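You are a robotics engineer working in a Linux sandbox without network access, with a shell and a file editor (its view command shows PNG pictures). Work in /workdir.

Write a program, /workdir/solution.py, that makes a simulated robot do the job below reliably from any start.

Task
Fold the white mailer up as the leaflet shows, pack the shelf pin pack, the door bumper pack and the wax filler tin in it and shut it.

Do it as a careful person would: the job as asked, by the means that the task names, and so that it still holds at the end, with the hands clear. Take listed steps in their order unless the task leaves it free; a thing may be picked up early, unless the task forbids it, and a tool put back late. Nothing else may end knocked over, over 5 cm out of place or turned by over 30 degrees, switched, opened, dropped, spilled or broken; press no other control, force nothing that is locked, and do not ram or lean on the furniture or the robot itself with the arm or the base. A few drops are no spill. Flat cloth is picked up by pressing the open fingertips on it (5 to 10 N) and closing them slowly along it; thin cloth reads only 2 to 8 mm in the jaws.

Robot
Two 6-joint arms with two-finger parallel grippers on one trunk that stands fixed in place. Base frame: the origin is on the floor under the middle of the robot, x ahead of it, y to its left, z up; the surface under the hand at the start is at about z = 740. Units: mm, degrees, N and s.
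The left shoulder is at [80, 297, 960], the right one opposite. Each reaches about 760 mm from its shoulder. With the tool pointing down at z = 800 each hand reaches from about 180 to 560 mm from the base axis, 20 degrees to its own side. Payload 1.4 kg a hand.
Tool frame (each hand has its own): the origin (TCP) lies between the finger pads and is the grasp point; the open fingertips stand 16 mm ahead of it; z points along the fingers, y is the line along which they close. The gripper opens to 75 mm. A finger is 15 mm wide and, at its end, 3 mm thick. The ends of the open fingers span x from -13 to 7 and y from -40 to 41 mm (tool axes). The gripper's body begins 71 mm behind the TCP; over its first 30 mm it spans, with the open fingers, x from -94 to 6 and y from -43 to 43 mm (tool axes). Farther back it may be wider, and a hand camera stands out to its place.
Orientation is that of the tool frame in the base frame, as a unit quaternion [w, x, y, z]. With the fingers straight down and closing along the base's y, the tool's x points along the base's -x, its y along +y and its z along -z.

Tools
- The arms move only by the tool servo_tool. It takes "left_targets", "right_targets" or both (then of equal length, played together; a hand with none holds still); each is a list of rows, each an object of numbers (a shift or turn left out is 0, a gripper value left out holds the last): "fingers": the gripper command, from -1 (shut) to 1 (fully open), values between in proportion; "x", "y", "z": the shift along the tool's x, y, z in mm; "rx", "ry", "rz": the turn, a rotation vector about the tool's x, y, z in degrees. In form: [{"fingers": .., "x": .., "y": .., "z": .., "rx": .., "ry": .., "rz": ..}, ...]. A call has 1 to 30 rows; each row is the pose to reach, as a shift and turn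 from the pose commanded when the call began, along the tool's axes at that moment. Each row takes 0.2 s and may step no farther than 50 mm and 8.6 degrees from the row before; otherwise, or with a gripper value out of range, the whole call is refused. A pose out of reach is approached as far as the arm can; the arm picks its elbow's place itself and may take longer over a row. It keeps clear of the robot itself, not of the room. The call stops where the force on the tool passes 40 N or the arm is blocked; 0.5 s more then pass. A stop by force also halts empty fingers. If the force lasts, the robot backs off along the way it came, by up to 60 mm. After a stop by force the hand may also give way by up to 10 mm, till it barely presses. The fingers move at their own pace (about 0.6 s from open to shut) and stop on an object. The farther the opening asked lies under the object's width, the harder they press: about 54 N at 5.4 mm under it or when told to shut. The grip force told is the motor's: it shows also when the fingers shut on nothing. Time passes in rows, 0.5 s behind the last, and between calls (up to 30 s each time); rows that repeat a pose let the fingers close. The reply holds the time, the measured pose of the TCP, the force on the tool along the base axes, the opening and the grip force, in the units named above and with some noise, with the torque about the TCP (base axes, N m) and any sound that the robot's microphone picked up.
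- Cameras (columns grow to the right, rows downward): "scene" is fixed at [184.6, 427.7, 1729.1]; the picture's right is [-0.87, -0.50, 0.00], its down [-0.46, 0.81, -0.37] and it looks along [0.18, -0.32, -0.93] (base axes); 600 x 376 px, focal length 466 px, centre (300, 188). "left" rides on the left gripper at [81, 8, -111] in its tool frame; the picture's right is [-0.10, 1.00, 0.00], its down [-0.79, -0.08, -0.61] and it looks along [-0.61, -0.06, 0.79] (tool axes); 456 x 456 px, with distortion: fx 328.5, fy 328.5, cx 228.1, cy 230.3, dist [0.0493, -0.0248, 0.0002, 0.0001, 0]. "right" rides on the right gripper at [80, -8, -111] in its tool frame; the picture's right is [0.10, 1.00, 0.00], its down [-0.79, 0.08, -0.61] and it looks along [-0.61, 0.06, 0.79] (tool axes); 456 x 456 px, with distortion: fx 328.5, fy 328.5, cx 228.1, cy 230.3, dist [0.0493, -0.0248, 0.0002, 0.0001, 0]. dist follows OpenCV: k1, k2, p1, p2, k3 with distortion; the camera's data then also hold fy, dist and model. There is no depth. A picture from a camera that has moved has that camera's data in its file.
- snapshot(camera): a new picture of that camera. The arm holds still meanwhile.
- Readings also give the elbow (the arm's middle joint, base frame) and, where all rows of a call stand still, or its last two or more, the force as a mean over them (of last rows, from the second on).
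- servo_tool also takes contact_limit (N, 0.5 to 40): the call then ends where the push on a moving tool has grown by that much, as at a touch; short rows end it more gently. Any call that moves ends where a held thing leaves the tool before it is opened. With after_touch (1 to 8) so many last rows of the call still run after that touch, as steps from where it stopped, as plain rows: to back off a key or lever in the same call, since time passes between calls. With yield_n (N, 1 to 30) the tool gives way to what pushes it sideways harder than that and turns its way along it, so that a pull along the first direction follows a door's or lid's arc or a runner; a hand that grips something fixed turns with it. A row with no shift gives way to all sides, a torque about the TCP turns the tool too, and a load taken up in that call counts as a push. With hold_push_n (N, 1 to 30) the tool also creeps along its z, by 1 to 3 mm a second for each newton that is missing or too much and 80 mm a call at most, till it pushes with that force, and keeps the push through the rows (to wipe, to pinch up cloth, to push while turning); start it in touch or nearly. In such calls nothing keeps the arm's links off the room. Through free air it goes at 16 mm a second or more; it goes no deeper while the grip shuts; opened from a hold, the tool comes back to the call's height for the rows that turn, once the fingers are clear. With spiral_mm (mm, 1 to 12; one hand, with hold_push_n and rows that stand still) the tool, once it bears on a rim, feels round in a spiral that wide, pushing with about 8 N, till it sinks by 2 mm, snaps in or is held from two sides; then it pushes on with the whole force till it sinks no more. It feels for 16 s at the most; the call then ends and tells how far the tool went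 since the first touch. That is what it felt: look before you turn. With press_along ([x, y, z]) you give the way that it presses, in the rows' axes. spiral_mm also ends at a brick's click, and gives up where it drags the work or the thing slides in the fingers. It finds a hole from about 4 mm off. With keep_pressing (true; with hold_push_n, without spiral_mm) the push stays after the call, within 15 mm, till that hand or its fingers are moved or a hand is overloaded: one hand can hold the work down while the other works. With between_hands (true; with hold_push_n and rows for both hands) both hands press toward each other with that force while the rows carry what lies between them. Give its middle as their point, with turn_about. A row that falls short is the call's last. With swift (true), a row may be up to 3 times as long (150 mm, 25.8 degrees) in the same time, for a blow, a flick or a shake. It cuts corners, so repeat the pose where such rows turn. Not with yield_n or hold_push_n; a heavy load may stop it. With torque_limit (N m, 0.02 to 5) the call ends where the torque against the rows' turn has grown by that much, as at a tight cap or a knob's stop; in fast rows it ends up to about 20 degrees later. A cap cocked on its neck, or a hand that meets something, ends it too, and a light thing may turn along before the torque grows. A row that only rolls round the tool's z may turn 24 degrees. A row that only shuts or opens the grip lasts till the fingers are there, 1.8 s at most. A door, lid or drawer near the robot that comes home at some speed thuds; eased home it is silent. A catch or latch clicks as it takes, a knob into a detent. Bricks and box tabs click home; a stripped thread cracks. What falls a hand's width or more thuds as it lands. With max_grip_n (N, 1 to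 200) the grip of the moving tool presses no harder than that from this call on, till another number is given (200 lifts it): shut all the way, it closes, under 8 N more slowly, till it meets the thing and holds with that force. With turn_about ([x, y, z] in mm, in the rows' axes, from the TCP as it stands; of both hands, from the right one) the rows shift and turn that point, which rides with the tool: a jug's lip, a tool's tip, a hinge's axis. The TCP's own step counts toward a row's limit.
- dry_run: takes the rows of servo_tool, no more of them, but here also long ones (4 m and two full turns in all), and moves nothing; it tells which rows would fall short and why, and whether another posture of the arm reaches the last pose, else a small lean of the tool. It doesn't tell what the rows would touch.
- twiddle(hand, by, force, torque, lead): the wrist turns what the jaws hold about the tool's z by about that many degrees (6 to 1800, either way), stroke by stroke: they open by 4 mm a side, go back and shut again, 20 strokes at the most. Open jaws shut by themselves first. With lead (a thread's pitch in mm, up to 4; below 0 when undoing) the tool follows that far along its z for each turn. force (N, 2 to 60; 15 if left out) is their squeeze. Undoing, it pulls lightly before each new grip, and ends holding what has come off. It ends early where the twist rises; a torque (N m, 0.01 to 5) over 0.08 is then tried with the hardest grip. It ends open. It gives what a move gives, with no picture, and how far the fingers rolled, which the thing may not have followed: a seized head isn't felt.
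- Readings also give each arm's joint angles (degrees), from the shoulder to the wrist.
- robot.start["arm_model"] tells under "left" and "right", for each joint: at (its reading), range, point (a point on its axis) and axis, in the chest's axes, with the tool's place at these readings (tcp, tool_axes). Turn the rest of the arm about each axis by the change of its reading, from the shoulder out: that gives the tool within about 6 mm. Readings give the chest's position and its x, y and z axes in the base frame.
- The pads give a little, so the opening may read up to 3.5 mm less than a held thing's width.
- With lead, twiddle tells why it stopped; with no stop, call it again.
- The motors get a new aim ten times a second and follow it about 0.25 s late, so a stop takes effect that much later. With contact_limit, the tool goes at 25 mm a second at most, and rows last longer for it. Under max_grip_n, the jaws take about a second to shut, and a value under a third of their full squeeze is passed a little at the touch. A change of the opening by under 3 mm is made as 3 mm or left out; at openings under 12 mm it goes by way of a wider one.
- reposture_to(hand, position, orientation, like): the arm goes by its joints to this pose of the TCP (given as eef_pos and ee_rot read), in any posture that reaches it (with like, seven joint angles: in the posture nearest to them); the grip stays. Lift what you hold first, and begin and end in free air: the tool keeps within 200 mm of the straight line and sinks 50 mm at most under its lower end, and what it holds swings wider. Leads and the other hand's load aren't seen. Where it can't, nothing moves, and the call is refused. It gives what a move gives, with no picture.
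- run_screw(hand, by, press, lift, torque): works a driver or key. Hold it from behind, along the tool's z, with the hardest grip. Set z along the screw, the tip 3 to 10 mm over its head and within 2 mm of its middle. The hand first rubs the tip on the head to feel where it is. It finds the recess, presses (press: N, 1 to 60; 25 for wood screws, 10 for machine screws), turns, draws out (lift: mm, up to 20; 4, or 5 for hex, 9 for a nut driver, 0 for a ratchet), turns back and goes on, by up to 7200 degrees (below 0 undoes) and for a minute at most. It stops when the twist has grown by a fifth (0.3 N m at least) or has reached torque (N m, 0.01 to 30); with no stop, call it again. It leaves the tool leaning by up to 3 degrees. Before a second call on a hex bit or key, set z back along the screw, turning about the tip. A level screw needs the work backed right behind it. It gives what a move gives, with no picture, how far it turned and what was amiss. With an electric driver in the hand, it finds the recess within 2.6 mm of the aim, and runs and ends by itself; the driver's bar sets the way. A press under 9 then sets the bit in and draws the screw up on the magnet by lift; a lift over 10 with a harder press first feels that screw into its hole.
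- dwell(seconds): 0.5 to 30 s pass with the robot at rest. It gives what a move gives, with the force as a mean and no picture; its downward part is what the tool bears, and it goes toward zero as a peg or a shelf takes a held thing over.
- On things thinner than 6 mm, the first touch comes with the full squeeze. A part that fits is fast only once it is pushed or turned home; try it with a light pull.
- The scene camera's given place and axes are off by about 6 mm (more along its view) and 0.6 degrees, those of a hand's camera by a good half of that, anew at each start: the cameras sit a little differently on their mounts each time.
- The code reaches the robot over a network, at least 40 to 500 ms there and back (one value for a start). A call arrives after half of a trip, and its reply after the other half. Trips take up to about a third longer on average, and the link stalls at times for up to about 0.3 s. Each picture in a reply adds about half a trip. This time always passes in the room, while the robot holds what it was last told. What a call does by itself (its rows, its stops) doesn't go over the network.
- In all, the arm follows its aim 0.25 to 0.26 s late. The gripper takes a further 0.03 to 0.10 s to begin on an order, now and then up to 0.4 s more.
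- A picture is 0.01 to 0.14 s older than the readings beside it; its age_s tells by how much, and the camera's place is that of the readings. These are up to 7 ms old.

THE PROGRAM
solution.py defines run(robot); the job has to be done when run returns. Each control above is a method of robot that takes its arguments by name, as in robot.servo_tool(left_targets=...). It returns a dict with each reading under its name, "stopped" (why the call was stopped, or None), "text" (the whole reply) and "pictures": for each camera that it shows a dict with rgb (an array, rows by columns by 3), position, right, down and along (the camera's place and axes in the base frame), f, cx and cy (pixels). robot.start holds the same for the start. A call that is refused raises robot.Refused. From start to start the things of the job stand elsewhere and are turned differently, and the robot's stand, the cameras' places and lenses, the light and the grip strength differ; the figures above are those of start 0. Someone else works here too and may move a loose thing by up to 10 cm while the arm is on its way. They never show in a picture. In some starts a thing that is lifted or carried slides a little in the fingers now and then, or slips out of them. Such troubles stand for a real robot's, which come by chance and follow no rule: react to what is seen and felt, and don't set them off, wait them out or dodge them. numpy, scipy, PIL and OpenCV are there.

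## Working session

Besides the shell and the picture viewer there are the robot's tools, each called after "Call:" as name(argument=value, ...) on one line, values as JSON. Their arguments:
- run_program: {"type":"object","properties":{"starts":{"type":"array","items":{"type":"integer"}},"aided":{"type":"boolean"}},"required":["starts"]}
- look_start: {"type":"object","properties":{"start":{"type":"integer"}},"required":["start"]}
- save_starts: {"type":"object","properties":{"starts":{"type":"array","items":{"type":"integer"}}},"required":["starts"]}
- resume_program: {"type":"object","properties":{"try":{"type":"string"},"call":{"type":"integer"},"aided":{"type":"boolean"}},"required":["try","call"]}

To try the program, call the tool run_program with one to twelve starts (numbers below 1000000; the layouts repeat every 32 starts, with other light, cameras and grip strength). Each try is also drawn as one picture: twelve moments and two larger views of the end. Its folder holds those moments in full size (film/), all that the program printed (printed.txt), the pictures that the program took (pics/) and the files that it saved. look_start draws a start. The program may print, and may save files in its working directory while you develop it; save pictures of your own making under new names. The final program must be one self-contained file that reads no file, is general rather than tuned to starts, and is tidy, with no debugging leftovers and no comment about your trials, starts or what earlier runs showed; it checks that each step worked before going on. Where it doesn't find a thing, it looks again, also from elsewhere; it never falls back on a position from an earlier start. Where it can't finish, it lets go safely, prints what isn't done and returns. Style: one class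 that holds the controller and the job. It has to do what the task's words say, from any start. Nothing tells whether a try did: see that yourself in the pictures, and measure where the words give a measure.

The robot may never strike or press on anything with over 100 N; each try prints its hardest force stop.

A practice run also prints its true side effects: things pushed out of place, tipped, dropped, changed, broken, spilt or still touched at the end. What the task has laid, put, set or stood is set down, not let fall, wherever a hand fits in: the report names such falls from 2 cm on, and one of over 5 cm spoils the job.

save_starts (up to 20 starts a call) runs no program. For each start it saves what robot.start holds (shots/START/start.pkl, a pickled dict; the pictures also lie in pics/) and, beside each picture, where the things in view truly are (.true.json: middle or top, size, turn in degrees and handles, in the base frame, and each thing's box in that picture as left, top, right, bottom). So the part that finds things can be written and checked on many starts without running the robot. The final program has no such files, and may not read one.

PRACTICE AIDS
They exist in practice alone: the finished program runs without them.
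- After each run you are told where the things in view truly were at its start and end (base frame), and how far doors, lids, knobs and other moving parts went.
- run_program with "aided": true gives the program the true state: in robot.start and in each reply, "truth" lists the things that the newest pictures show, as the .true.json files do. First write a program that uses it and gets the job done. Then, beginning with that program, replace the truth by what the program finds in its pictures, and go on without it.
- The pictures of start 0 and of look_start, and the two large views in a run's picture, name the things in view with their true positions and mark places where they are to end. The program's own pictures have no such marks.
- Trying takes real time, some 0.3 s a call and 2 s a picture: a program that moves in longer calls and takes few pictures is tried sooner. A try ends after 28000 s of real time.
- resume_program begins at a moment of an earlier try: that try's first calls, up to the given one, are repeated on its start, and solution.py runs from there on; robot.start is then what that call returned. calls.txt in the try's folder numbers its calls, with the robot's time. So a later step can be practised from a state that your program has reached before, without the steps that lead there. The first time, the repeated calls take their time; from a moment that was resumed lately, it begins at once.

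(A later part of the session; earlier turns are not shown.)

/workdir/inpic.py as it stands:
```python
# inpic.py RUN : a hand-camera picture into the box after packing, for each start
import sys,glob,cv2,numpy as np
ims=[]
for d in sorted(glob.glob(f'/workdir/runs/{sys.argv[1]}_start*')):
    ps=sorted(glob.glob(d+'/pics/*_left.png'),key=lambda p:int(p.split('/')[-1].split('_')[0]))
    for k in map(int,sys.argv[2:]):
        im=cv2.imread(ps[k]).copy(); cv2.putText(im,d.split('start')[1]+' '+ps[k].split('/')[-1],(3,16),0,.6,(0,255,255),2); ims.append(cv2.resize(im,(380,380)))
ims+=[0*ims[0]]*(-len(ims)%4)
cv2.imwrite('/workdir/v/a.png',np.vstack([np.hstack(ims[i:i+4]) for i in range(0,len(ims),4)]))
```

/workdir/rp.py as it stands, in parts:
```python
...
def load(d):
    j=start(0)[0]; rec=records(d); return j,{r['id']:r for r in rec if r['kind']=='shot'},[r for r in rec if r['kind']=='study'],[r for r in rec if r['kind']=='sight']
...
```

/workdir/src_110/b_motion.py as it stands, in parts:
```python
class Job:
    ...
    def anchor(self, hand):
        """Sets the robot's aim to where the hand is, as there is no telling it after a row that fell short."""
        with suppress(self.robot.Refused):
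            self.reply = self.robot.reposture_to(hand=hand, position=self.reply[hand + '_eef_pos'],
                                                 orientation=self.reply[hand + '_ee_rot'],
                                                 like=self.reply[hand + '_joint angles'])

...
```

View /workdir/v/b.png

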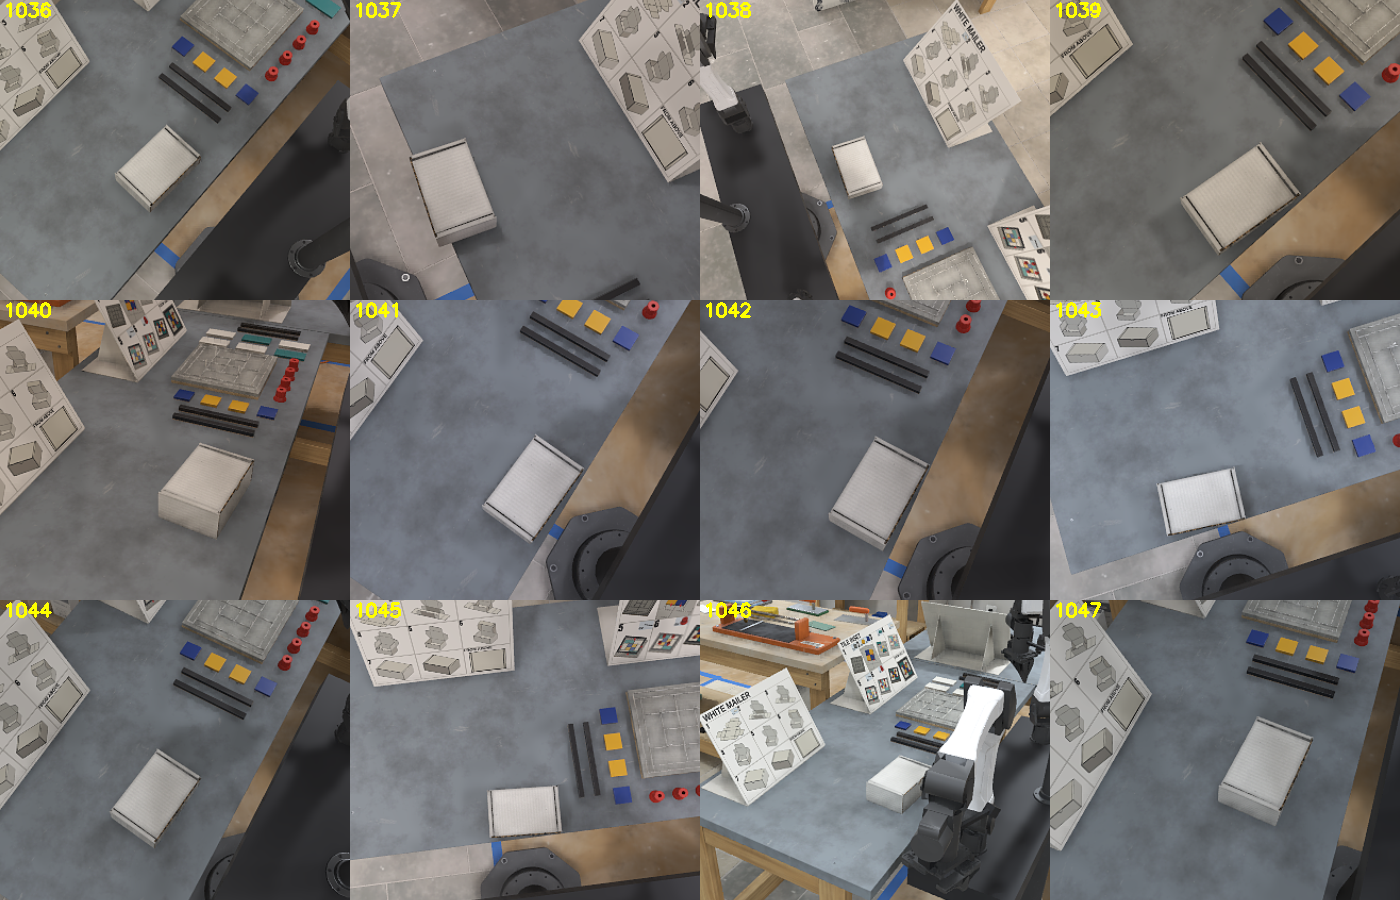

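View /workdir/v/a.png

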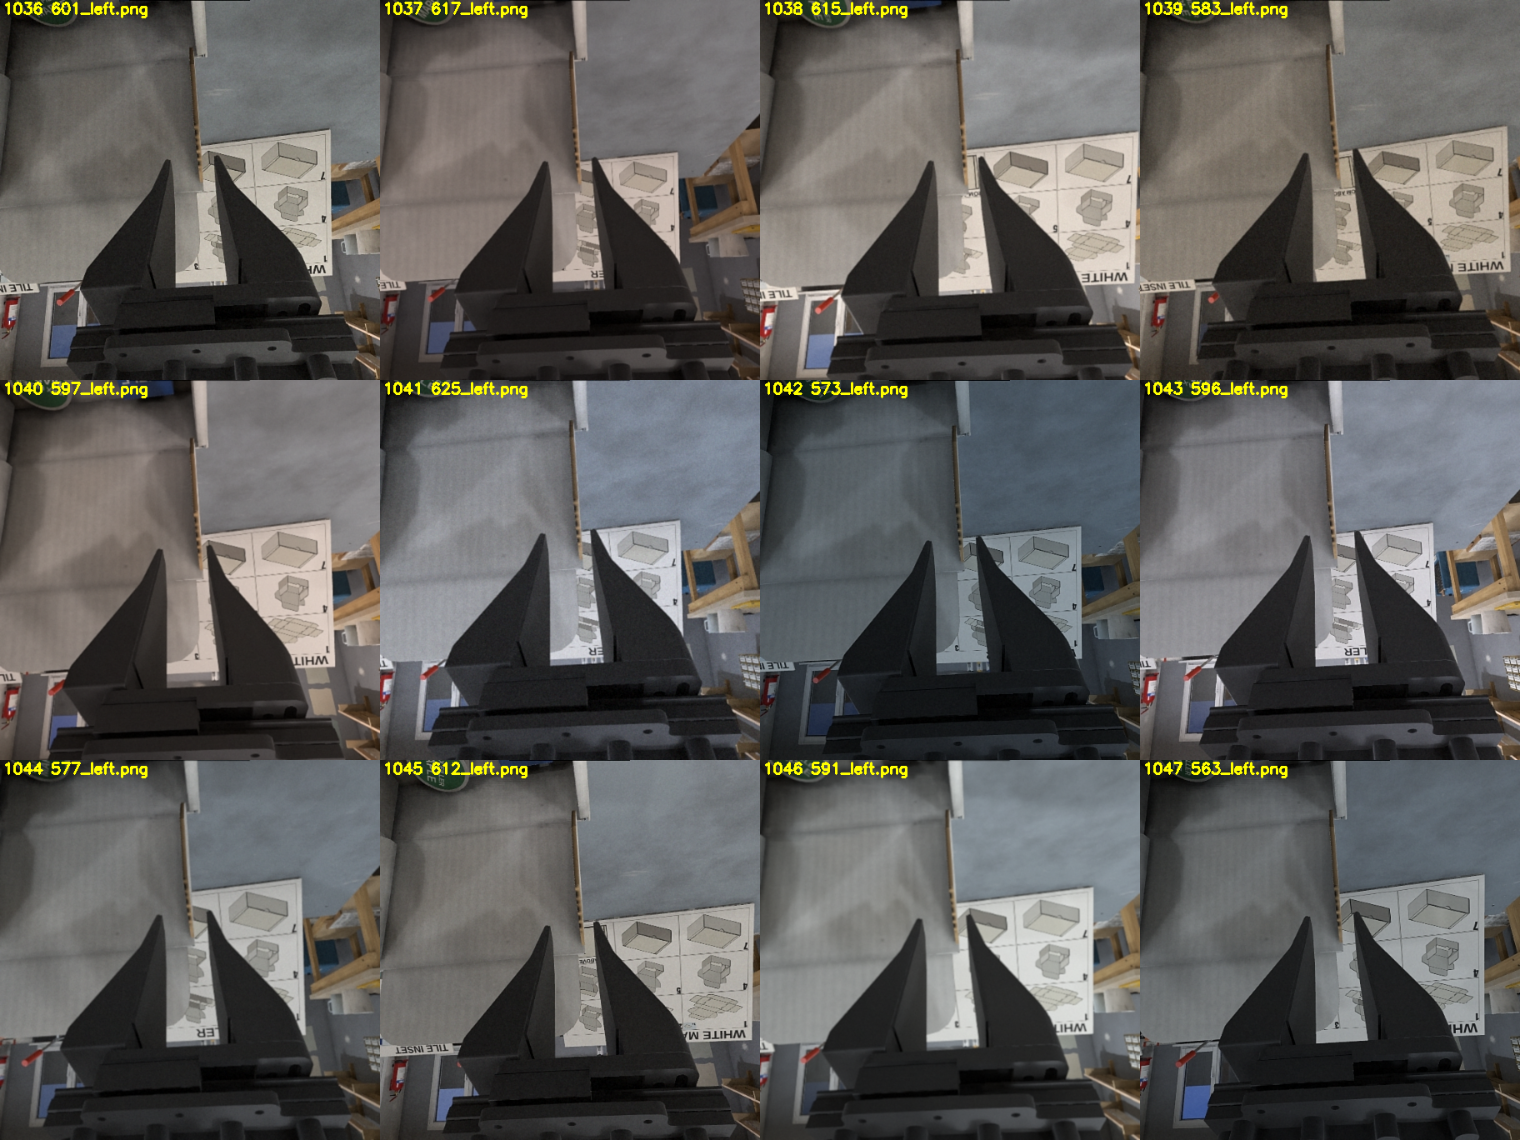

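```bash
cd /workdir && ls runs/110_start1036/pics/*.png | sed 's|.*/||' | sort -n | tail -42 | tr '\n' ' '; echo; cat src/e_pack.py
```

```text
469_scene.png 470_right.png 471_scene.png 472_right.png 474_right.png 482_scene.png 491_right.png 495_right.png 503_scene.png 512_right.png 516_right.png 523_scene.png 532_right.png 536_scene.png 537_right.png 544_scene.png 545_right.png 547_scene.png 548_left.png 556_scene.png 557_right.png 565_scene.png 566_right.png 571_scene.png 572_left.png 579_scene.png 580_left.png 582_scene.png 583_right.png 591_scene.png 592_left.png 600_scene.png 601_left.png 604_scene.png 605_left.png 613_scene.png 614_left.png 615_right.png 646_scene.png 647_left.png 652_scene.png 653_right.png 

    # ---------------------------------------------------------------- packing

    @staticmethod
    def clasp(x, y, way, lean, tilt=0):
        """Tool pose that holds a thing on the table at (x, y) and leans to the heading `way`."""
        return flat(x, y, way) @ shift(z=5 + abs(tilt) * 0.4) @ rx(tilt) @ shift(-lean / 6) @ tool(0, lean)

    def gate(self):
        """A pose beside the box from which the right hand gets both into it and round its lid."""
        return shift(z=110) @ self.clasp(385, -150, 195, 30)

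    def fits(self, T, rise=55, margin=8):
        """Whether the right hand gets from the gate down to a pose without touching the mailer."""
        (low, room), (high, more) = self.reach(R, T), self.reach(R, shift(z=rise) @ T)
        return (min(room, more) > margin - 5 and headroom(T) > 18 and clearance({**self.q, R: low}) > margin
                and not self.touches(R, [low, *np.linspace(high, self.reach(R, self.gate())[0], 8)], margin))

    def crowds(self, name, points):
        """Whether something else lies at one of these points."""
        others = [np.float32(outline_of(key, yaw) + (x, y)) for key, (x, y, yaw) in self.things.items() if key != name]
        return any(room_at(p, [other]) < 5 for p in points for other in others + self.bumps)

    def hemmed(self, name, x, y, way):
        """Whether another thing is in the way of the fingers that take this one."""
        aside = np.outer((1, -1), SIZES[name][0] / 2 + np.array([6, 16])).flat
        return self.crowds(name, apply(flat(x, y, way), cuboid((-12, 0, 10), aside, [0])))

    def clasps(self, name, *spot):
        """The (heading, lean) with which the right hand can take a thing where it lies or at a spot, the easiest first."""
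        x, y, yaw = spot + tuple(self.things[name][len(spot):])
        home = heading([60 - x, -300 - y])
        ways = home + np.arange(-80, 81, 20) if name == TIN else (yaw + 90, yaw - 90)
        options = [(way, lean) for way in ways if not self.hemmed(name, x, y, way)
                   for lean in range(0, 37, 6) if self.fits(self.clasp(x, y, way, lean))]
        return sorted(options, key=lambda option: abs(wrap(option[0] - home)) + abs(option[1] - 27))

    def holds(self, name):
        return abs(self.opening(R) - SIZES[name][0]) < 8

    def retire(self, *moved):
        """Takes the empty right hand back to the gate and looks for the things that may have moved."""
        self.load = None
        self.move(R, self.gate(), gap=75, by_joints=True, step=42, swing=8)
        if moved:
            self.find(*moved)

    def lies_near(self, name, place, leeway):
        return norm(np.subtract(self.things[name][:2], place[:2])) < leeway

    def hover(self, name, T, gap, height, leeway):
        """Takes the right hand to a pose over a thing and measures the thing's place from there;
        tells whether it is about where it was, else retires."""
        def go():
            if not gap:
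                self.grip(R, 20)
            self.travel({R: T}, {R: gap}, height)

        before = self.things[name]
        go()
        score = self.sight(name, [self.shoot(R)], before[:2], 60)
        if score and self.lies_near(name, before, leeway):
            return True
        self.retire()
        if score < 0.55:                                # it has been moved far, or the fingers hide it
            self.find(name)
        if self.lies_near(name, before, leeway):
            go()
        return self.lies_near(name, before, leeway)

    def pick(self, name, way, lean):
        """Takes a thing from the table to the gate; tells whether it arrived."""
        turned = self.things[name][2]
        if not self.hover(name, shift(z=55) @ self.clasp(*self.things[name][:2], way, lean), 75, 55, 15):
            return False
        x, y, yaw = self.things[name]
        T = self.clasp(x, y, way + (wrap(2 * (yaw - turned)) / 2 if name != TIN else 0), lean)
        if not self.fits(T, margin=0):
            return self.retire()
        self.move(R, shift(z=24) @ T, gap=SIZES[name][0] + 24)
        self.settle(R)
        self.move(R, T, step=8, wait=1)
        if apply(self.actual(R), TIP)[2] > apply(T, TIP)[2] + 7:        # a finger has landed on something
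            self.note('landed', R)
            self.move(R, shift(z=55) @ T)
            self.retire(*self.things)
            if self.lies_near(name, (x, y), 12):                        # and not on the thing itself
                self.bumps += [np.float32(outline_of(TIN, 0) / 3 + apply(T, (0, side * (SIZES[name][0] / 2 + 12), 16))[:2])
                               for side in (1, -1)]
            return False
        self.grip(R, 18)
        self.note('gripped', R)
        if self.holds(name):
            self.load = (name, T)
        else:
            self.fingers(R, 75, 3)
        self.move(R, shift(z=55) @ T, step=15)
        if self.holds(name):
            self.move(R, self.gate(), by_joints=True, step=24)
        return self.holds(name) or self.retire(name)

    def put(self, name, T, height):
        """Sets the held thing down from a height; tells whether it was still held then."""
        self.move(R, shift(z=height) @ T, by_joints=True, step=24)
        self.settle(R)
        if not self.holds(name):
            return False
        self.move(R, shift(z=10) @ T, step=14)
        self.move(R, T, step=4, wait=1)
        self.note('down', R)
        if apply(self.actual(R), TIP)[2] > apply(T, TIP)[2] + 25:
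            raise Trouble(f'something is in the way of the {name}')
        held, self.load = self.holds(name), None
        self.fingers(R, SIZES[name][0] + 9, 3)
        self.move(R, shift(z=height) @ T, step=18)
        return held

    def free_spot(self, name, outlines, lean):
        """The nearest place right of the mailer where a thing is out of the way and in easy reach. It
        is set down there with the hand at some lean or, with none, slid there."""
        start, shoulder = np.array(self.things[name][:2]), np.array([60, -300])
        others = [other[:2] for key, other in self.things.items() if key != name]

        def merit(p):
            room = [norm(p - np.array(other)) - 35 for other in others]
            room += [norm(np.linspace(start, p, 12) - other).min() - 10 for other in others if lean is None]
            return min(*room, room_at(p, outlines), 55) - norm(p - start) / 100 - max(0, norm(p - shoulder) - 470) / 6

        spots = product(np.arange(max(self.near + 45, 260), 570, 10.0), np.arange(self.right, -30, 10.0))
        for stray, spot in product((0,) if lean else (12, 0), sorted(spots, key=merit, reverse=True)):
            way, around = heading(shoulder - spot), spot + stray * np.array([(0, 1), (1, 0), (0, -1), (-1, 0)])
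            if (not self.hemmed(name, *spot, way) and all(self.fits(self.clasp(*spot, way, k)) for k in (24, 30, lean or 24))
                    and (lean or all(self.clasps(name, *p) for p in around))):
                return spot
        self.things[name] = self.things.pop(name)       # the others go first and make room
        raise Trouble(f'there is no room for the {name}')

    def draw(self, name, spot):
        """Pulls a thing toward a spot with the shut fingers, hooked over its far edge if they reach it."""
        start, (width, length, height) = np.array(self.things[name][:2]), SIZES[name]
        way, home = spot - start, heading((60, -300) - start)
        slant = 0 if name == TIN else heading(way) - self.things[name][2]
        edge = 0.5 / max(abs(cos(slant)) / width, abs(sin(slant)) / length)
        poses = (shift(*start - beyond * unit(way), TABLE + height - under) @ tool(home + aside + roll, lean, home + aside)
                 for beyond, under in ((edge + 7, 4), (edge - 8, 0), (0, 0), (-10, 0))
                 for lean in (20, 32, 44, 52, 58, 63, 5, -15) for aside in (0, 20, 40) for roll in (0, 85, -85))
        T = next((T for T in poses if not self.crowds(name, [apply(T, TIP)])
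                  and all(self.fits(shift(*way * k / 5) @ T, 22) for k in range(6))), None)
        if T is None:
            raise Trouble(f'the {name} lies out of reach')
        if self.hover(name, shift(z=22) @ T, 0, height + 22, 10):
            self.move(R, T, step=5)
            self.press(R, 4)
            self.note('hooked', R)
            self.move(R, shift(*way) @ T, force=(*2.6 * unit(way), -4), step=12, wait=1)
            self.note('drawn', R)
            self.relax(R)
            self.move(R, shift(*-6 * unit(way), 45) @ self.aim(R))
            self.retire(*self.things)

    def fetch(self, name, outlines):
        """Brings a thing to a spot clear of some outlines, turned for an easy grip, or else the
        thing that hems it in; tells the spot."""
        x, y, yaw = self.things[name]
        if name != TIN and self.hemmed(name, x, y, yaw + 90):
            name = next((other for other in self.things if self.lies_near(other, (x, y), 85) and self.clasps(other)), name)
        options = self.clasps(name)
        spot = self.free_spot(name, outlines, max(options[0][1], 12) if options else None)
        self.note(f'fetch {name} to {spot} by {options[:1]}')
        if not options:
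            self.draw(name, spot)
        elif self.pick(name, *options[0]):
            self.put(name, self.clasp(*spot, heading([60 - spot[0], -300 - spot[1]]), max(options[0][1], 12)), 55)
            self.retire(name)
        return spot

    def inside(self, name):
        return (abs(apply(inv(self.box), (*self.things[name][:2], 0))[:2]) < (85, 60)).all()

    def pack(self, name):
        x, y, way, (least, most), tilt = BERTHS[name]
        for _ in range(10):
            options = [option for option in self.clasps(name) if least - 6 <= option[1] <= most + 6]
            if not options:
                self.fetch(name, self.footprint(self.box))
                continue
            grasp = min(options, key=lambda option: abs(option[1] - np.clip(option[1], least, most)))
            self.note(f'{name} {grasp}')
            if self.pick(name, *grasp):
                self.look()
                T = shift(z=3.5) @ self.clasp(*apply(self.box, (x, y, 0))[:2], unflat(self.box)[2] + way,
                                              np.clip(grasp[1], least, most), tilt)
                beside = shift(-25, -150, 95) @ T
                self.move(R, beside, by_joints=True, step=24)
                done = self.put(name, T, 95)
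                seen = self.sight(name, [self.shoot(R)], apply(T, TIP)[:2], 40)
                self.move(R, beside)
                if done or (seen and self.inside(name)):
                    self.retire()
                    return self.things.pop(name)
                self.retire(name)
            if self.inside(name):                       # it has slipped from the fingers into the box
                return self.things.pop(name)
        raise Trouble(f'the {name} does not get into the mailer')

    def step_pack(self):
        self.travel({R: self.gate()}, {R: 75})
        self.look(R)
        self.find(*self.things)
        for name in list(self.things):
            self.pack(name)
            self.report()
```

```bash
cd /workdir && sed -i "s/\*_left.png/*_right.png/" inpic.py && python3 inpic.py 110 -8
```

```text
(no output)
```

View /workdir/v/a.png

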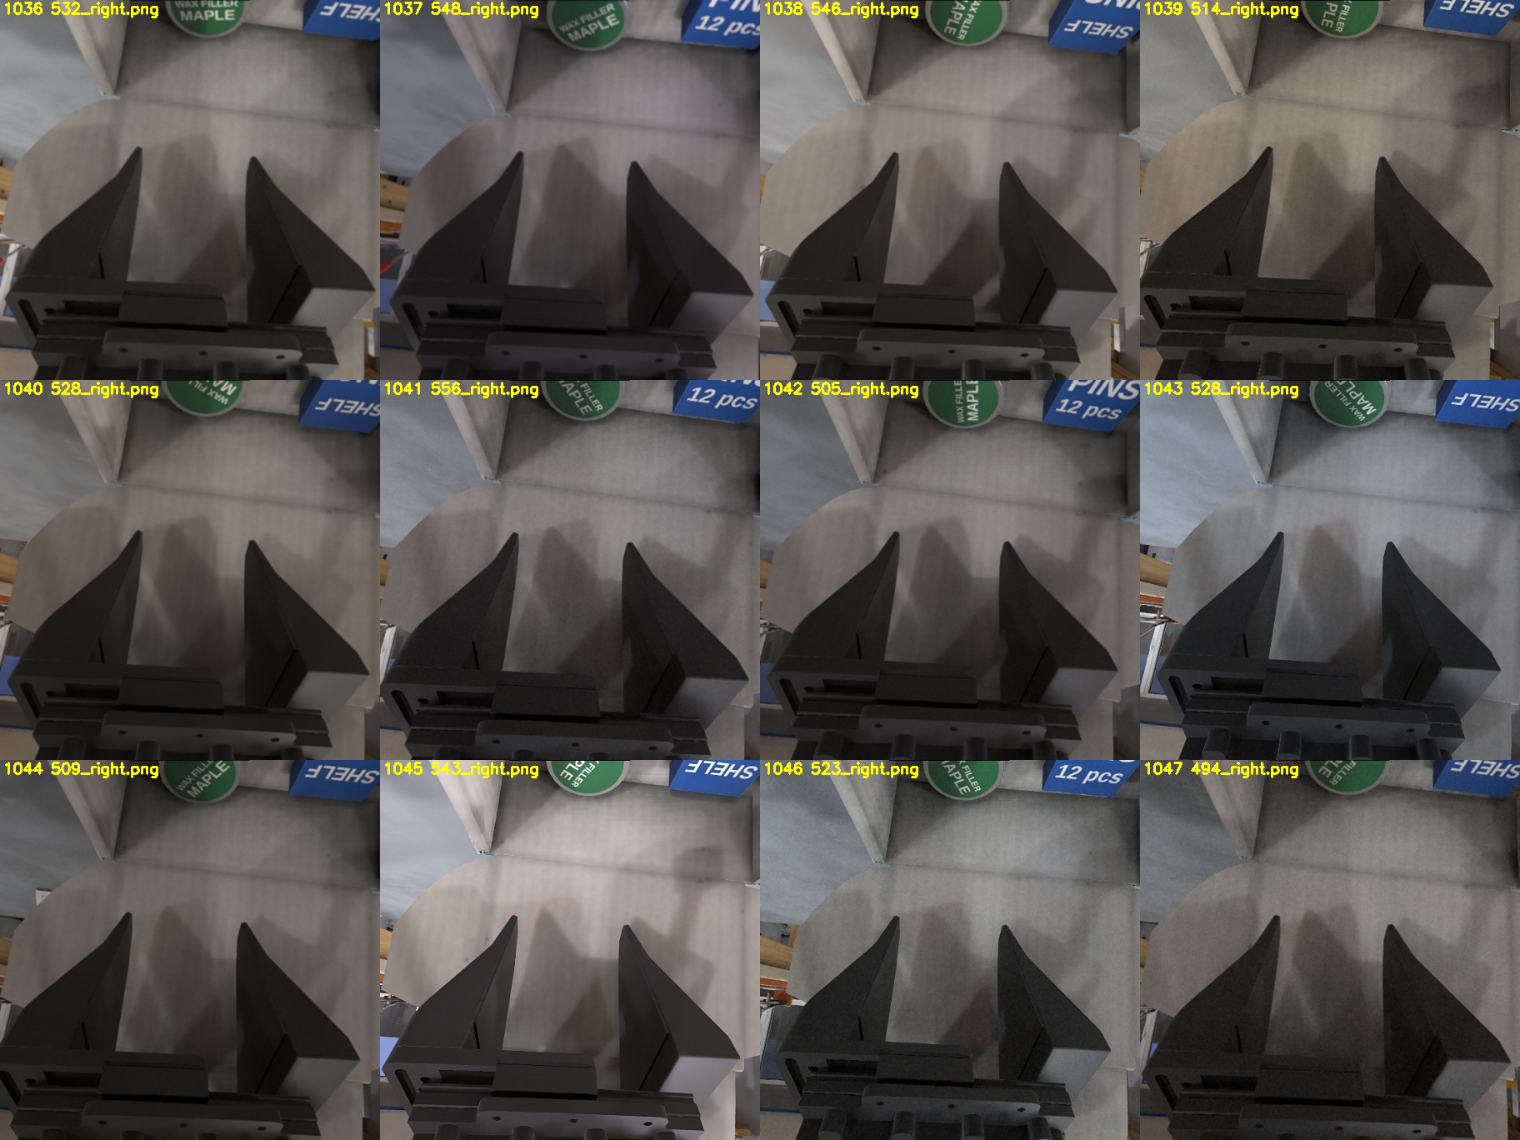

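```bash
cd /workdir && cat > inpic2.py <<'E'
# inpic2.py RUN K.. : scene pictures cropped round the box
import sys,glob,cv2,json,numpy as np
ims=[]
for d in sorted(glob.glob(f'/workdir/runs/{sys.argv[1]}_start*')):
    ps=sorted(glob.glob(d+'/pics/*_scene.png'),key=lambda p:int(p.split('/')[-1].split('_')[0]))
    c=json.load(open(glob.glob('/workdir/'+d[9:]+'/pics/*_scene.json')[0])) if glob.glob(d+'/pics/*_scene.json') else None
    for k in map(int,sys.argv[2:]):
        im=cv2.imread(ps[k]); p=np.array([385,10,760])-c['position']; u,v=(c[a]+c['f']*p@c[b]/(p@c['along']) for a,b in(('cx','right'),('cy','down')))
        im=cv2.resize(cv2.getRectSubPix(im,(130,130),(float(u),float(v))),(300,300),interpolation=cv2.INTER_CUBIC)
        cv2.putText(im,d.split('start')[1]+' '+ps[k].split('/')[-1][:3],(3,16),0,.6,(0,255,255),2); ims.append(im)
ims+=[0*ims[0]]*(-len(ims)%6)
cv2.imwrite('/workdir/v/a.png',np.vstack([np.hstack(ims[i:i+6]) for i in range(0,len(ims),6)]))
E
python3 inpic2.py 110 -12 -7
```

```text
(no output)
```

View /workdir/v/a.png

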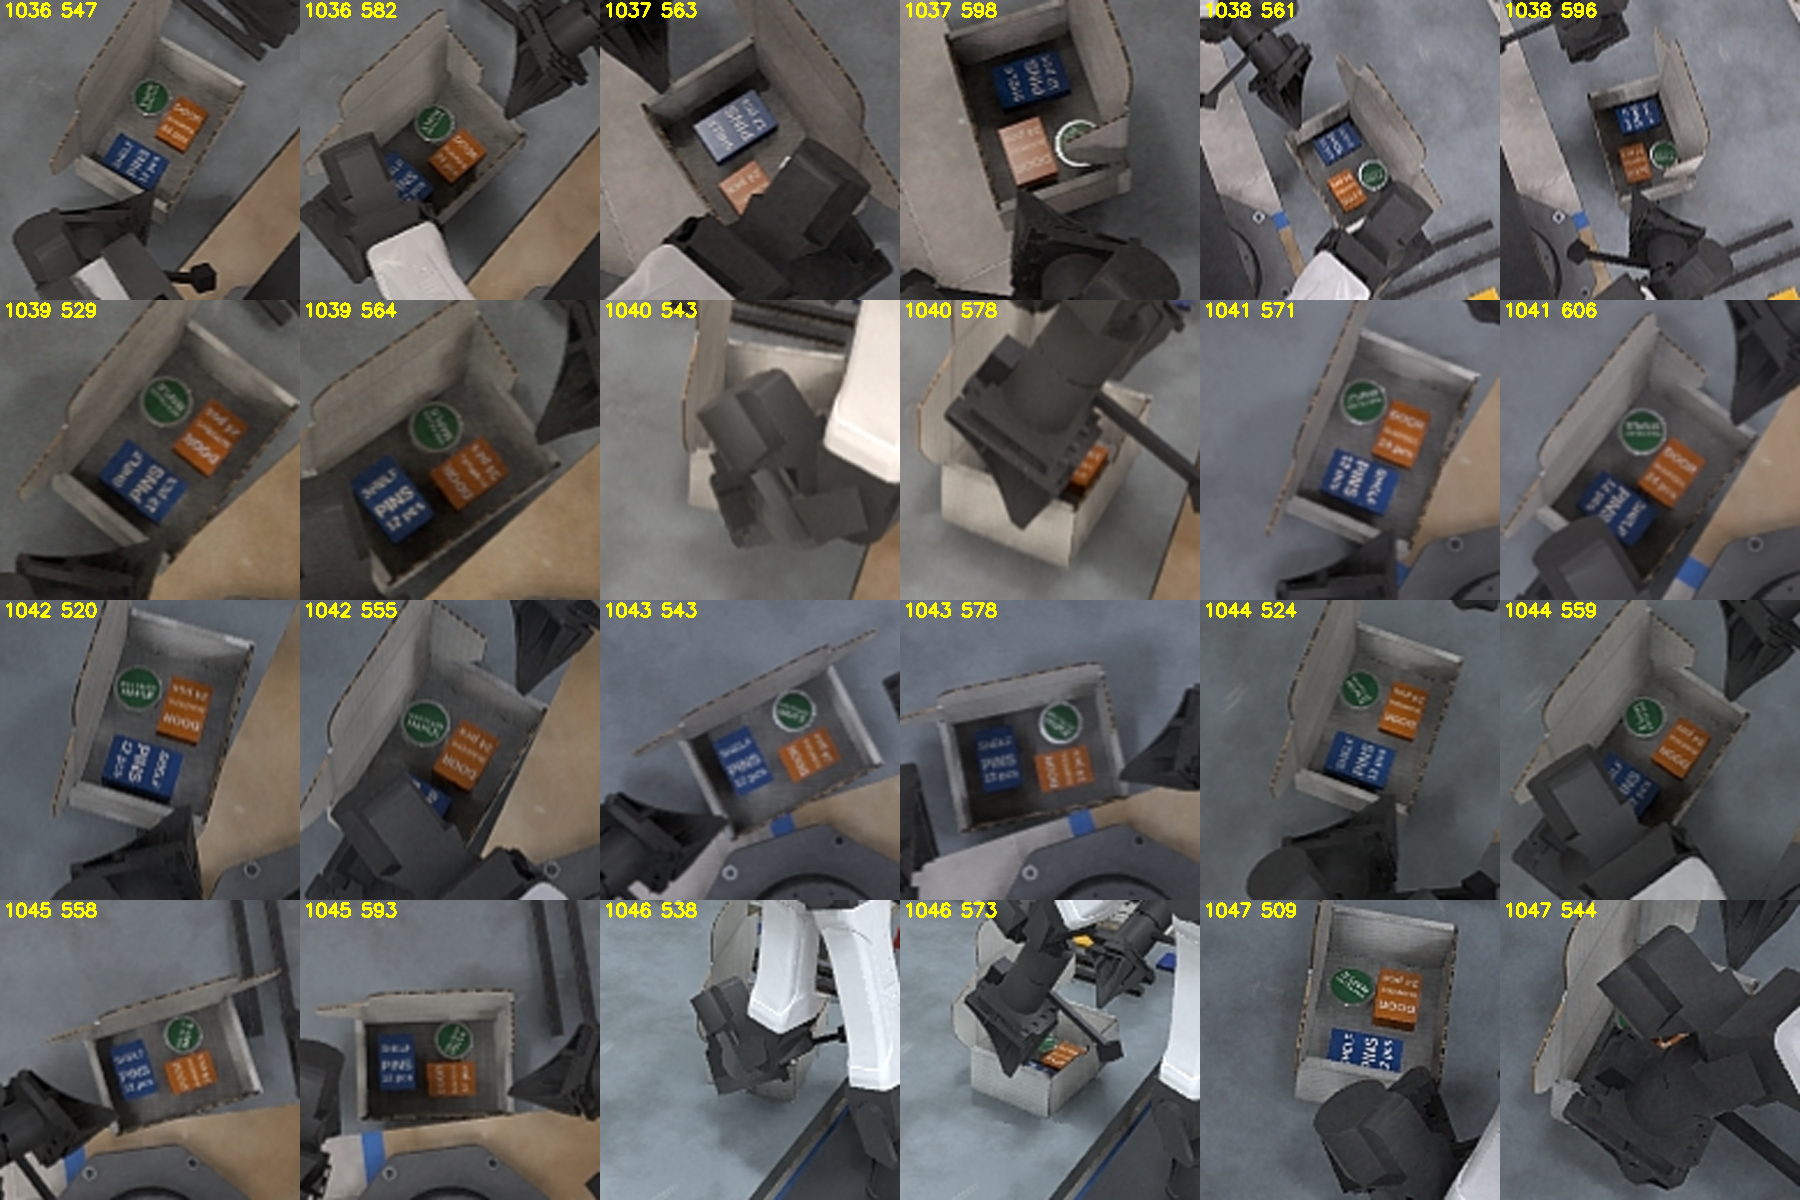

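```bash
cd /workdir; for s in 1037 1040; do grep -n -i -B2 -A3 "stop\|force" runs/110_start$s/calls.txt | grep -v "left the tool" | cut -c1-200 | head -24; echo; done; head -5 runs/110_start1037/calls.txt | cut -c1-200; cmp solution.py final_110.py && echo same
```

```text
1 3.0 s servo_tool
2 5.6 s servo_tool
3 5.9 s snapshot
4 13.0 s servo_tool
5 13.3 s snapshot
same
```

Call:
run_program(starts=[1048,1049,1050,1051,1052,1053,1054,1055,1056,1057,1058,1059], aided=false)

```text
start 1048: the program ran to its end; ended at 1202 s after 603 calls; force stops 0; side effects: none; picture: runs/111_start1048/film.png
truly, at the start (base frame, mm): white mailer middle [401.0, 188.0, 741.0], turned -149.0 degrees; shelf pin pack middle [498.0, -143.0, 749.0], turned -86.0 degrees; white mailer inside top [403.0, 185.0, 743.0], turned -149.0 degrees; door bumper pack middle [499.0, -223.0, 748.0], turned 107.0 degrees; wax filler tin middle [347.0, -154.0, 749.0], turned -146.0 degrees; white mailer right lid wing middle [406.0, -27.0, 741.0], turned to 0.0 degrees (shut 90.0, open 0.0); white mailer right wall top middle [262.0, 105.0, 741.0], turned to -0.0 degrees (shut 90.0, open 0.0); white mailer right inner wall middle [232.0, 87.0, 741.0], turned to -0.0 degrees (shut 90.0, open 0.0); white mailer right outer wall middle [293.0, 123.0, 741.0], turned to -0.0 degrees (shut 90.0, open 0.0); white mailer right back ear middle [348.0, 48.0, 741.0], turned to 0.0 degrees (shut 90.0, open 0.0); white mailer right front ear middle [253.0, 207.0, 741.0], turned to -0.0 degrees (shut 90.0, open 0.0); black liner middle [450.0, -285.0, 747.0], turned 0.0 degrees; black liner middle [450.0, -330.0, 747.0], turned 0.0 degrees; white mailer back wall middle [450.0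, 108.0, 741.0], turned to -0.0 degrees (shut 90.0, open 0.0); white mailer lid middle [497.0, 29.0, 741.0], turned to -0.0 degrees (shut 90.0, open 0.0); white mailer tuck flap middle [543.0, -47.0, 741.0], turned to -0.0 degrees (shut 90.0, open 0.0)
truly, at the end (base frame, mm): spin cap middle [320.0, -495.0, 755.0], turned 0.0 degrees; spin cap middle [320.0, -561.0, 755.0], turned 0.0 degrees; blue square tile middle [335.0, -400.0, 745.0], turned -90.0 degrees; yellow square tile middle [413.0, -400.0, 745.0], turned -90.0 degrees; black liner middle [450.0, -330.0, 747.0], turned 0.0 degrees; yellow square tile middle [491.0, -400.0, 745.0], turned -90.0 degrees; setting board middle [505.0, -595.0, 766.0], turned -90.0 degrees; teal oblong tile middle [345.0, -785.0, 745.0], turned 0.0 degrees; black liner middle [450.0, -285.0, 747.0], turned 0.0 degrees; blue square tile middle [569.0, -400.0, 745.0], turned -90.0 degrees
truly, parts that move: white mailer right lid wing turns from 90 (shut) to 0 (open) degrees: 0 at the start, -0.7 to 150.1 on the way, 89.1 at the end; white mailer right wall top turns from 90 (shut) to 0 (open) degrees: -0 at the start, -0.2 to 82.7 on the way, 79.5 at the end; white mailer right inner wall turns from 90 (shut) to 0 (open) degrees: -0 at the start, -0 to 140.3 on the way, 99.7 at the end; white mailer right outer wall turns from 90 (shut) to 0 (open) degrees: -0 at the start, -1.8 to 90.4 on the way, 89.7 at the end; white mailer right back ear turns from 90 (shut) to 0 (open) degrees: 0 at the start, 0 to 154.3 on the way, 89.6 at the end; white mailer right front ear turns from 90 (shut) to 0 (open) degrees: -0 at the start, -39.8 to 153.8 on the way, 89.6 at the end; white mailer back wall turns from 90 (shut) to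 0 (open) degrees: -0 at the start, -0.4 to 91.6 on the way, 91.1 at the end; white mailer lid turns from 90 (shut) to 0 (open) degrees: -0 at the start, -7.7 to 91.1 on the way, 91.1 at the end
The mailer is folded, packed and shut.

start 1049: the program ran to its end; ended at 1057 s after 596 calls; force stops 0; side effects: none; picture: runs/111_start1049/film.png
truly, at the start (base frame, mm): white mailer middle [471.0, 123.0, 741.0], turned -71.0 degrees; shelf pin pack middle [579.0, -210.0, 749.0], turned -154.0 degrees; white mailer inside top [475.0, 125.0, 743.0], turned -71.0 degrees; door bumper pack middle [691.0, -38.0, 748.0], turned 128.0 degrees; wax filler tin middle [398.0, -149.0, 749.0], turned -76.0 degrees; white mailer front wall middle [383.0, 93.0, 741.0], turned to 0.0 degrees (shut 90.0, open 0.0); white mailer right front ear middle [421.0, -18.0, 741.0], turned to -0.0 degrees (shut 90.0, open 0.0); white mailer left front ear middle [346.0, 205.0, 741.0], turned to -0.0 degrees (shut 90.0, open 0.0); white mailer right inner wall middle [535.0, -63.0, 741.0], turned to 0.0 degrees (shut 90.0, open 0.0); white mailer right wall top middle [523.0, -30.0, 741.0], turned to 0.0 degrees (shut 90.0, open 0.0); white mailer right outer wall middle [512.0, 4.0, 741.0], turned to 0.0 degrees (shut 90.0, open 0.0); white mailer left outer wall middle [431.0, 243.0, 741.0], turned to 0.0 degrees (shut 90.0, open 0.0); white mailer left wall top middle [419.0, 277.0, 741.0], turned to 0.0 degrees (shut 90.0, open 0.0); white mailer left inner wall middle [408.0, 310.0, 741.0], turned to 0.0 degrees (shut 90.0, open 0.0); black liner middle [550.0, -285.0, 747.0], turned 0.0 degrees; blue square tile middle [435.0, -400.0, 745.0], turned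 -90.0 degrees
truly, at the end (base frame, mm): spin cap middle [420.0, -495.0, 755.0], turned 0.0 degrees; spin cap middle [420.0, -561.0, 755.0], turned 0.0 degrees; blue square tile middle [435.0, -400.0, 745.0], turned -90.0 degrees; yellow square tile middle [513.0, -400.0, 745.0], turned -90.0 degrees; teal oblong tile middle [445.0, -785.0, 745.0], turned 0.0 degrees
truly, parts that move: white mailer front wall turns from 90 (shut) to 0 (open) degrees: 0 at the start, 0 to 150.8 on the way, 89.4 at the end; white mailer right front ear turns from 90 (shut) to 0 (open) degrees: -0 at the start, -37.8 to 153.1 on the way, 89.6 at the end; white mailer left front ear turns from 90 (shut) to 0 (open) degrees: -0 at the start, -37.8 to 153.1 on the way, 89.5 at the end; white mailer right inner wall turns from 90 (shut) to 0 (open) degrees: 0 at the start, 0 to 135.4 on the way, 102.1 at the end; white mailer right wall top turns from 90 (shut) to 0 (open) degrees: 0 at the start, -0.2 to 80.5 on the way, 77.1 at the end; white mailer right outer wall turns from 90 (shut) to 0 (open) degrees: 0 at the start, -3.9 to 90.4 on the way, 89.7 at the end; white mailer left outer wall turns from 90 (shut) to 0 (open) degrees: 0 at the start, -2.2 to 90.5 on the way, 89.6 at the end; white mailer left wall top turns from 90 (shut) to 0 (open) degrees: 0 at the start, -0.3 to 83.8 on the way, 80.8 at the end
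The mailer is folded, packed and shut.

start 1050: the program ran to its end; ended at 1086 s after 618 calls; force stops 0; side effects: none; picture: runs/111_start1050/film.png
truly, at the start (base frame, mm): white mailer middle [433.0, 180.0, 741.0], turned -92.0 degrees; shelf pin pack middle [597.0, -18.0, 749.0], turned -126.0 degrees; white mailer inside top [437.0, 180.0, 743.0], turned -92.0 degrees; door bumper pack middle [563.0, -112.0, 748.0], turned 72.0 degrees; wax filler tin middle [439.0, -119.0, 749.0], turned -65.0 degrees; white mailer front wall middle [340.0, 183.0, 741.0], turned to 0.0 degrees (shut 90.0, open 0.0); white mailer right front ear middle [337.0, 66.0, 741.0], turned to -0.0 degrees (shut 90.0, open 0.0); white mailer right outer wall middle [429.0, 54.0, 741.0], turned to 0.0 degrees (shut 90.0, open 0.0); white mailer left front ear middle [344.0, 300.0, 741.0], turned to -0.0 degrees (shut 90.0, open 0.0); white mailer right wall top middle [428.0, 18.0, 741.0], turned to 0.0 degrees (shut 90.0, open 0.0); white mailer left outer wall middle [437.0, 306.0, 741.0], turned to 0.0 degrees (shut 90.0, open 0.0); white mailer back wall middle [527.0, 177.0, 741.0], turned to -0.0 degrees (shut 90.0, open 0.0); white mailer right back ear middle [522.0, 60.0, 741.0], turned to 0.0 degrees (shut 90.0, open 0.0); white mailer right inner wall middle [427.0, -17.0, 741.0], turned to 0.0 degrees (shut 90.0, open 0.0); white mailer left wall top middle [438.0, 342.0, 741.0], turned to 0.0 degrees (shut 90.0, open 0.0); spin cap middle [420.0, -461.0, 755.0], turned 0.0 degrees
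truly, at the end (base frame, mm): spin cap middle [420.0, -461.0, 755.0], turned 0.0 degrees; spin cap middle [420.0, -395.0, 755.0], turned 0.0 degrees; blue square tile middle [435.0, -300.0, 745.0], turned -90.0 degrees; teal oblong tile middle [445.0, -685.0, 745.0], turned 0.0 degrees; yellow square tile middle [513.0, -300.0, 745.0], turned -90.0 degrees; white oblong tile middle [445.0, -763.0, 745.0], turned 0.0 degrees
truly, parts that move: white mailer front wall turns from 90 (shut) to 0 (open) degrees: 0 at the start, 0 to 148.9 on the way, 89.2 at the end; white mailer right front ear turns from 90 (shut) to 0 (open) degrees: -0 at the start, -29.7 to 153.2 on the way, 89.6 at the end; white mailer right outer wall turns from 90 (shut) to 0 (open) degrees: 0 at the start, -4.4 to 90.5 on the way, 89.7 at the end; white mailer left front ear turns from 90 (shut) to 0 (open) degrees: -0 at the start, -29.7 to 153.3 on the way, 89.6 at the end; white mailer right wall top turns from 90 (shut) to 0 (open) degrees: 0 at the start, -0.2 to 81.6 on the way, 79.2 at the end; white mailer left outer wall turns from 90 (shut) to 0 (open) degrees: 0 at the start, -2.2 to 90.5 on the way, 89.7 at the end; white mailer back wall turns from 90 (shut) to 0 (open) degrees: -0 at the start, -0.2 to 91.2 on the way, 91.2 at the end; white mailer right back ear turns from 90 (shut) to 0 (open) degrees: 0 at the start, 0 to 153.6 on the way, 89.6 at the end
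The mailer is folded, packed and shut.

start 1051: the program ran to its end; ended at 1269 s after 674 calls; force stops 0; side effects: none; picture: runs/111_start1051/film.png
truly, at the start (base frame, mm): white mailer middle [443.0, 181.0, 741.0], turned 18.0 degrees; shelf pin pack middle [458.0, -64.0, 749.0], turned 51.0 degrees; white mailer inside top [442.0, 184.0, 743.0], turned 18.0 degrees; door bumper pack middle [559.0, -52.0, 748.0], turned 41.0 degrees; wax filler tin middle [337.0, -95.0, 749.0], turned -14.0 degrees; white mailer left outer wall middle [323.0, 141.0, 741.0], turned to -0.0 degrees (shut 90.0, open 0.0); white mailer left wall top middle [289.0, 129.0, 741.0], turned to 0.0 degrees (shut 90.0, open 0.0); white mailer left inner wall middle [256.0, 118.0, 741.0], turned to -0.0 degrees (shut 90.0, open 0.0); white mailer left back ear middle [302.0, 231.0, 741.0], turned to 0.0 degrees (shut 90.0, open 0.0); white mailer left front ear middle [361.0, 56.0, 741.0], turned to -0.0 degrees (shut 90.0, open 0.0); black liner middle [450.0, -235.0, 747.0], turned 0.0 degrees; white mailer back wall middle [413.0, 270.0, 741.0], turned to -0.0 degrees (shut 90.0, open 0.0); white mailer left lid wing middle [283.0, 325.0, 741.0], turned to 0.0 degrees (shut 90.0, open 0.0); black liner middle [450.0, -280.0, 747.0], turned 0.0 degrees; white mailer front wall middle [472.0, 92.0, 741.0], turned to 0.0 degrees (shut 90.0, open 0.0); white mailer lid middle [384.0, 358.0, 741.0], turned to -0.0 degrees (shut 90.0, open 0.0)
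truly, at the end (base frame, mm): spin cap middle [320.0, -511.0, 755.0], turned 0.0 degrees; spin cap middle [320.0, -445.0, 755.0], turned 0.0 degrees; blue square tile middle [335.0, -350.0, 745.0], turned -90.0 degrees; yellow square tile middle [413.0, -350.0, 745.0], turned -90.0 degrees; teal oblong tile middle [345.0, -735.0, 745.0], turned 0.0 degrees; setting board middle [505.0, -545.0, 766.0], turned -90.0 degrees; black liner middle [450.0, -280.0, 747.0], turned 0.0 degrees; yellow square tile middle [491.0, -350.0, 745.0], turned -90.0 degrees; black liner middle [450.0, -235.0, 747.0], turned 0.0 degrees; white oblong tile middle [345.0, -813.0, 745.0], turned 0.0 degrees
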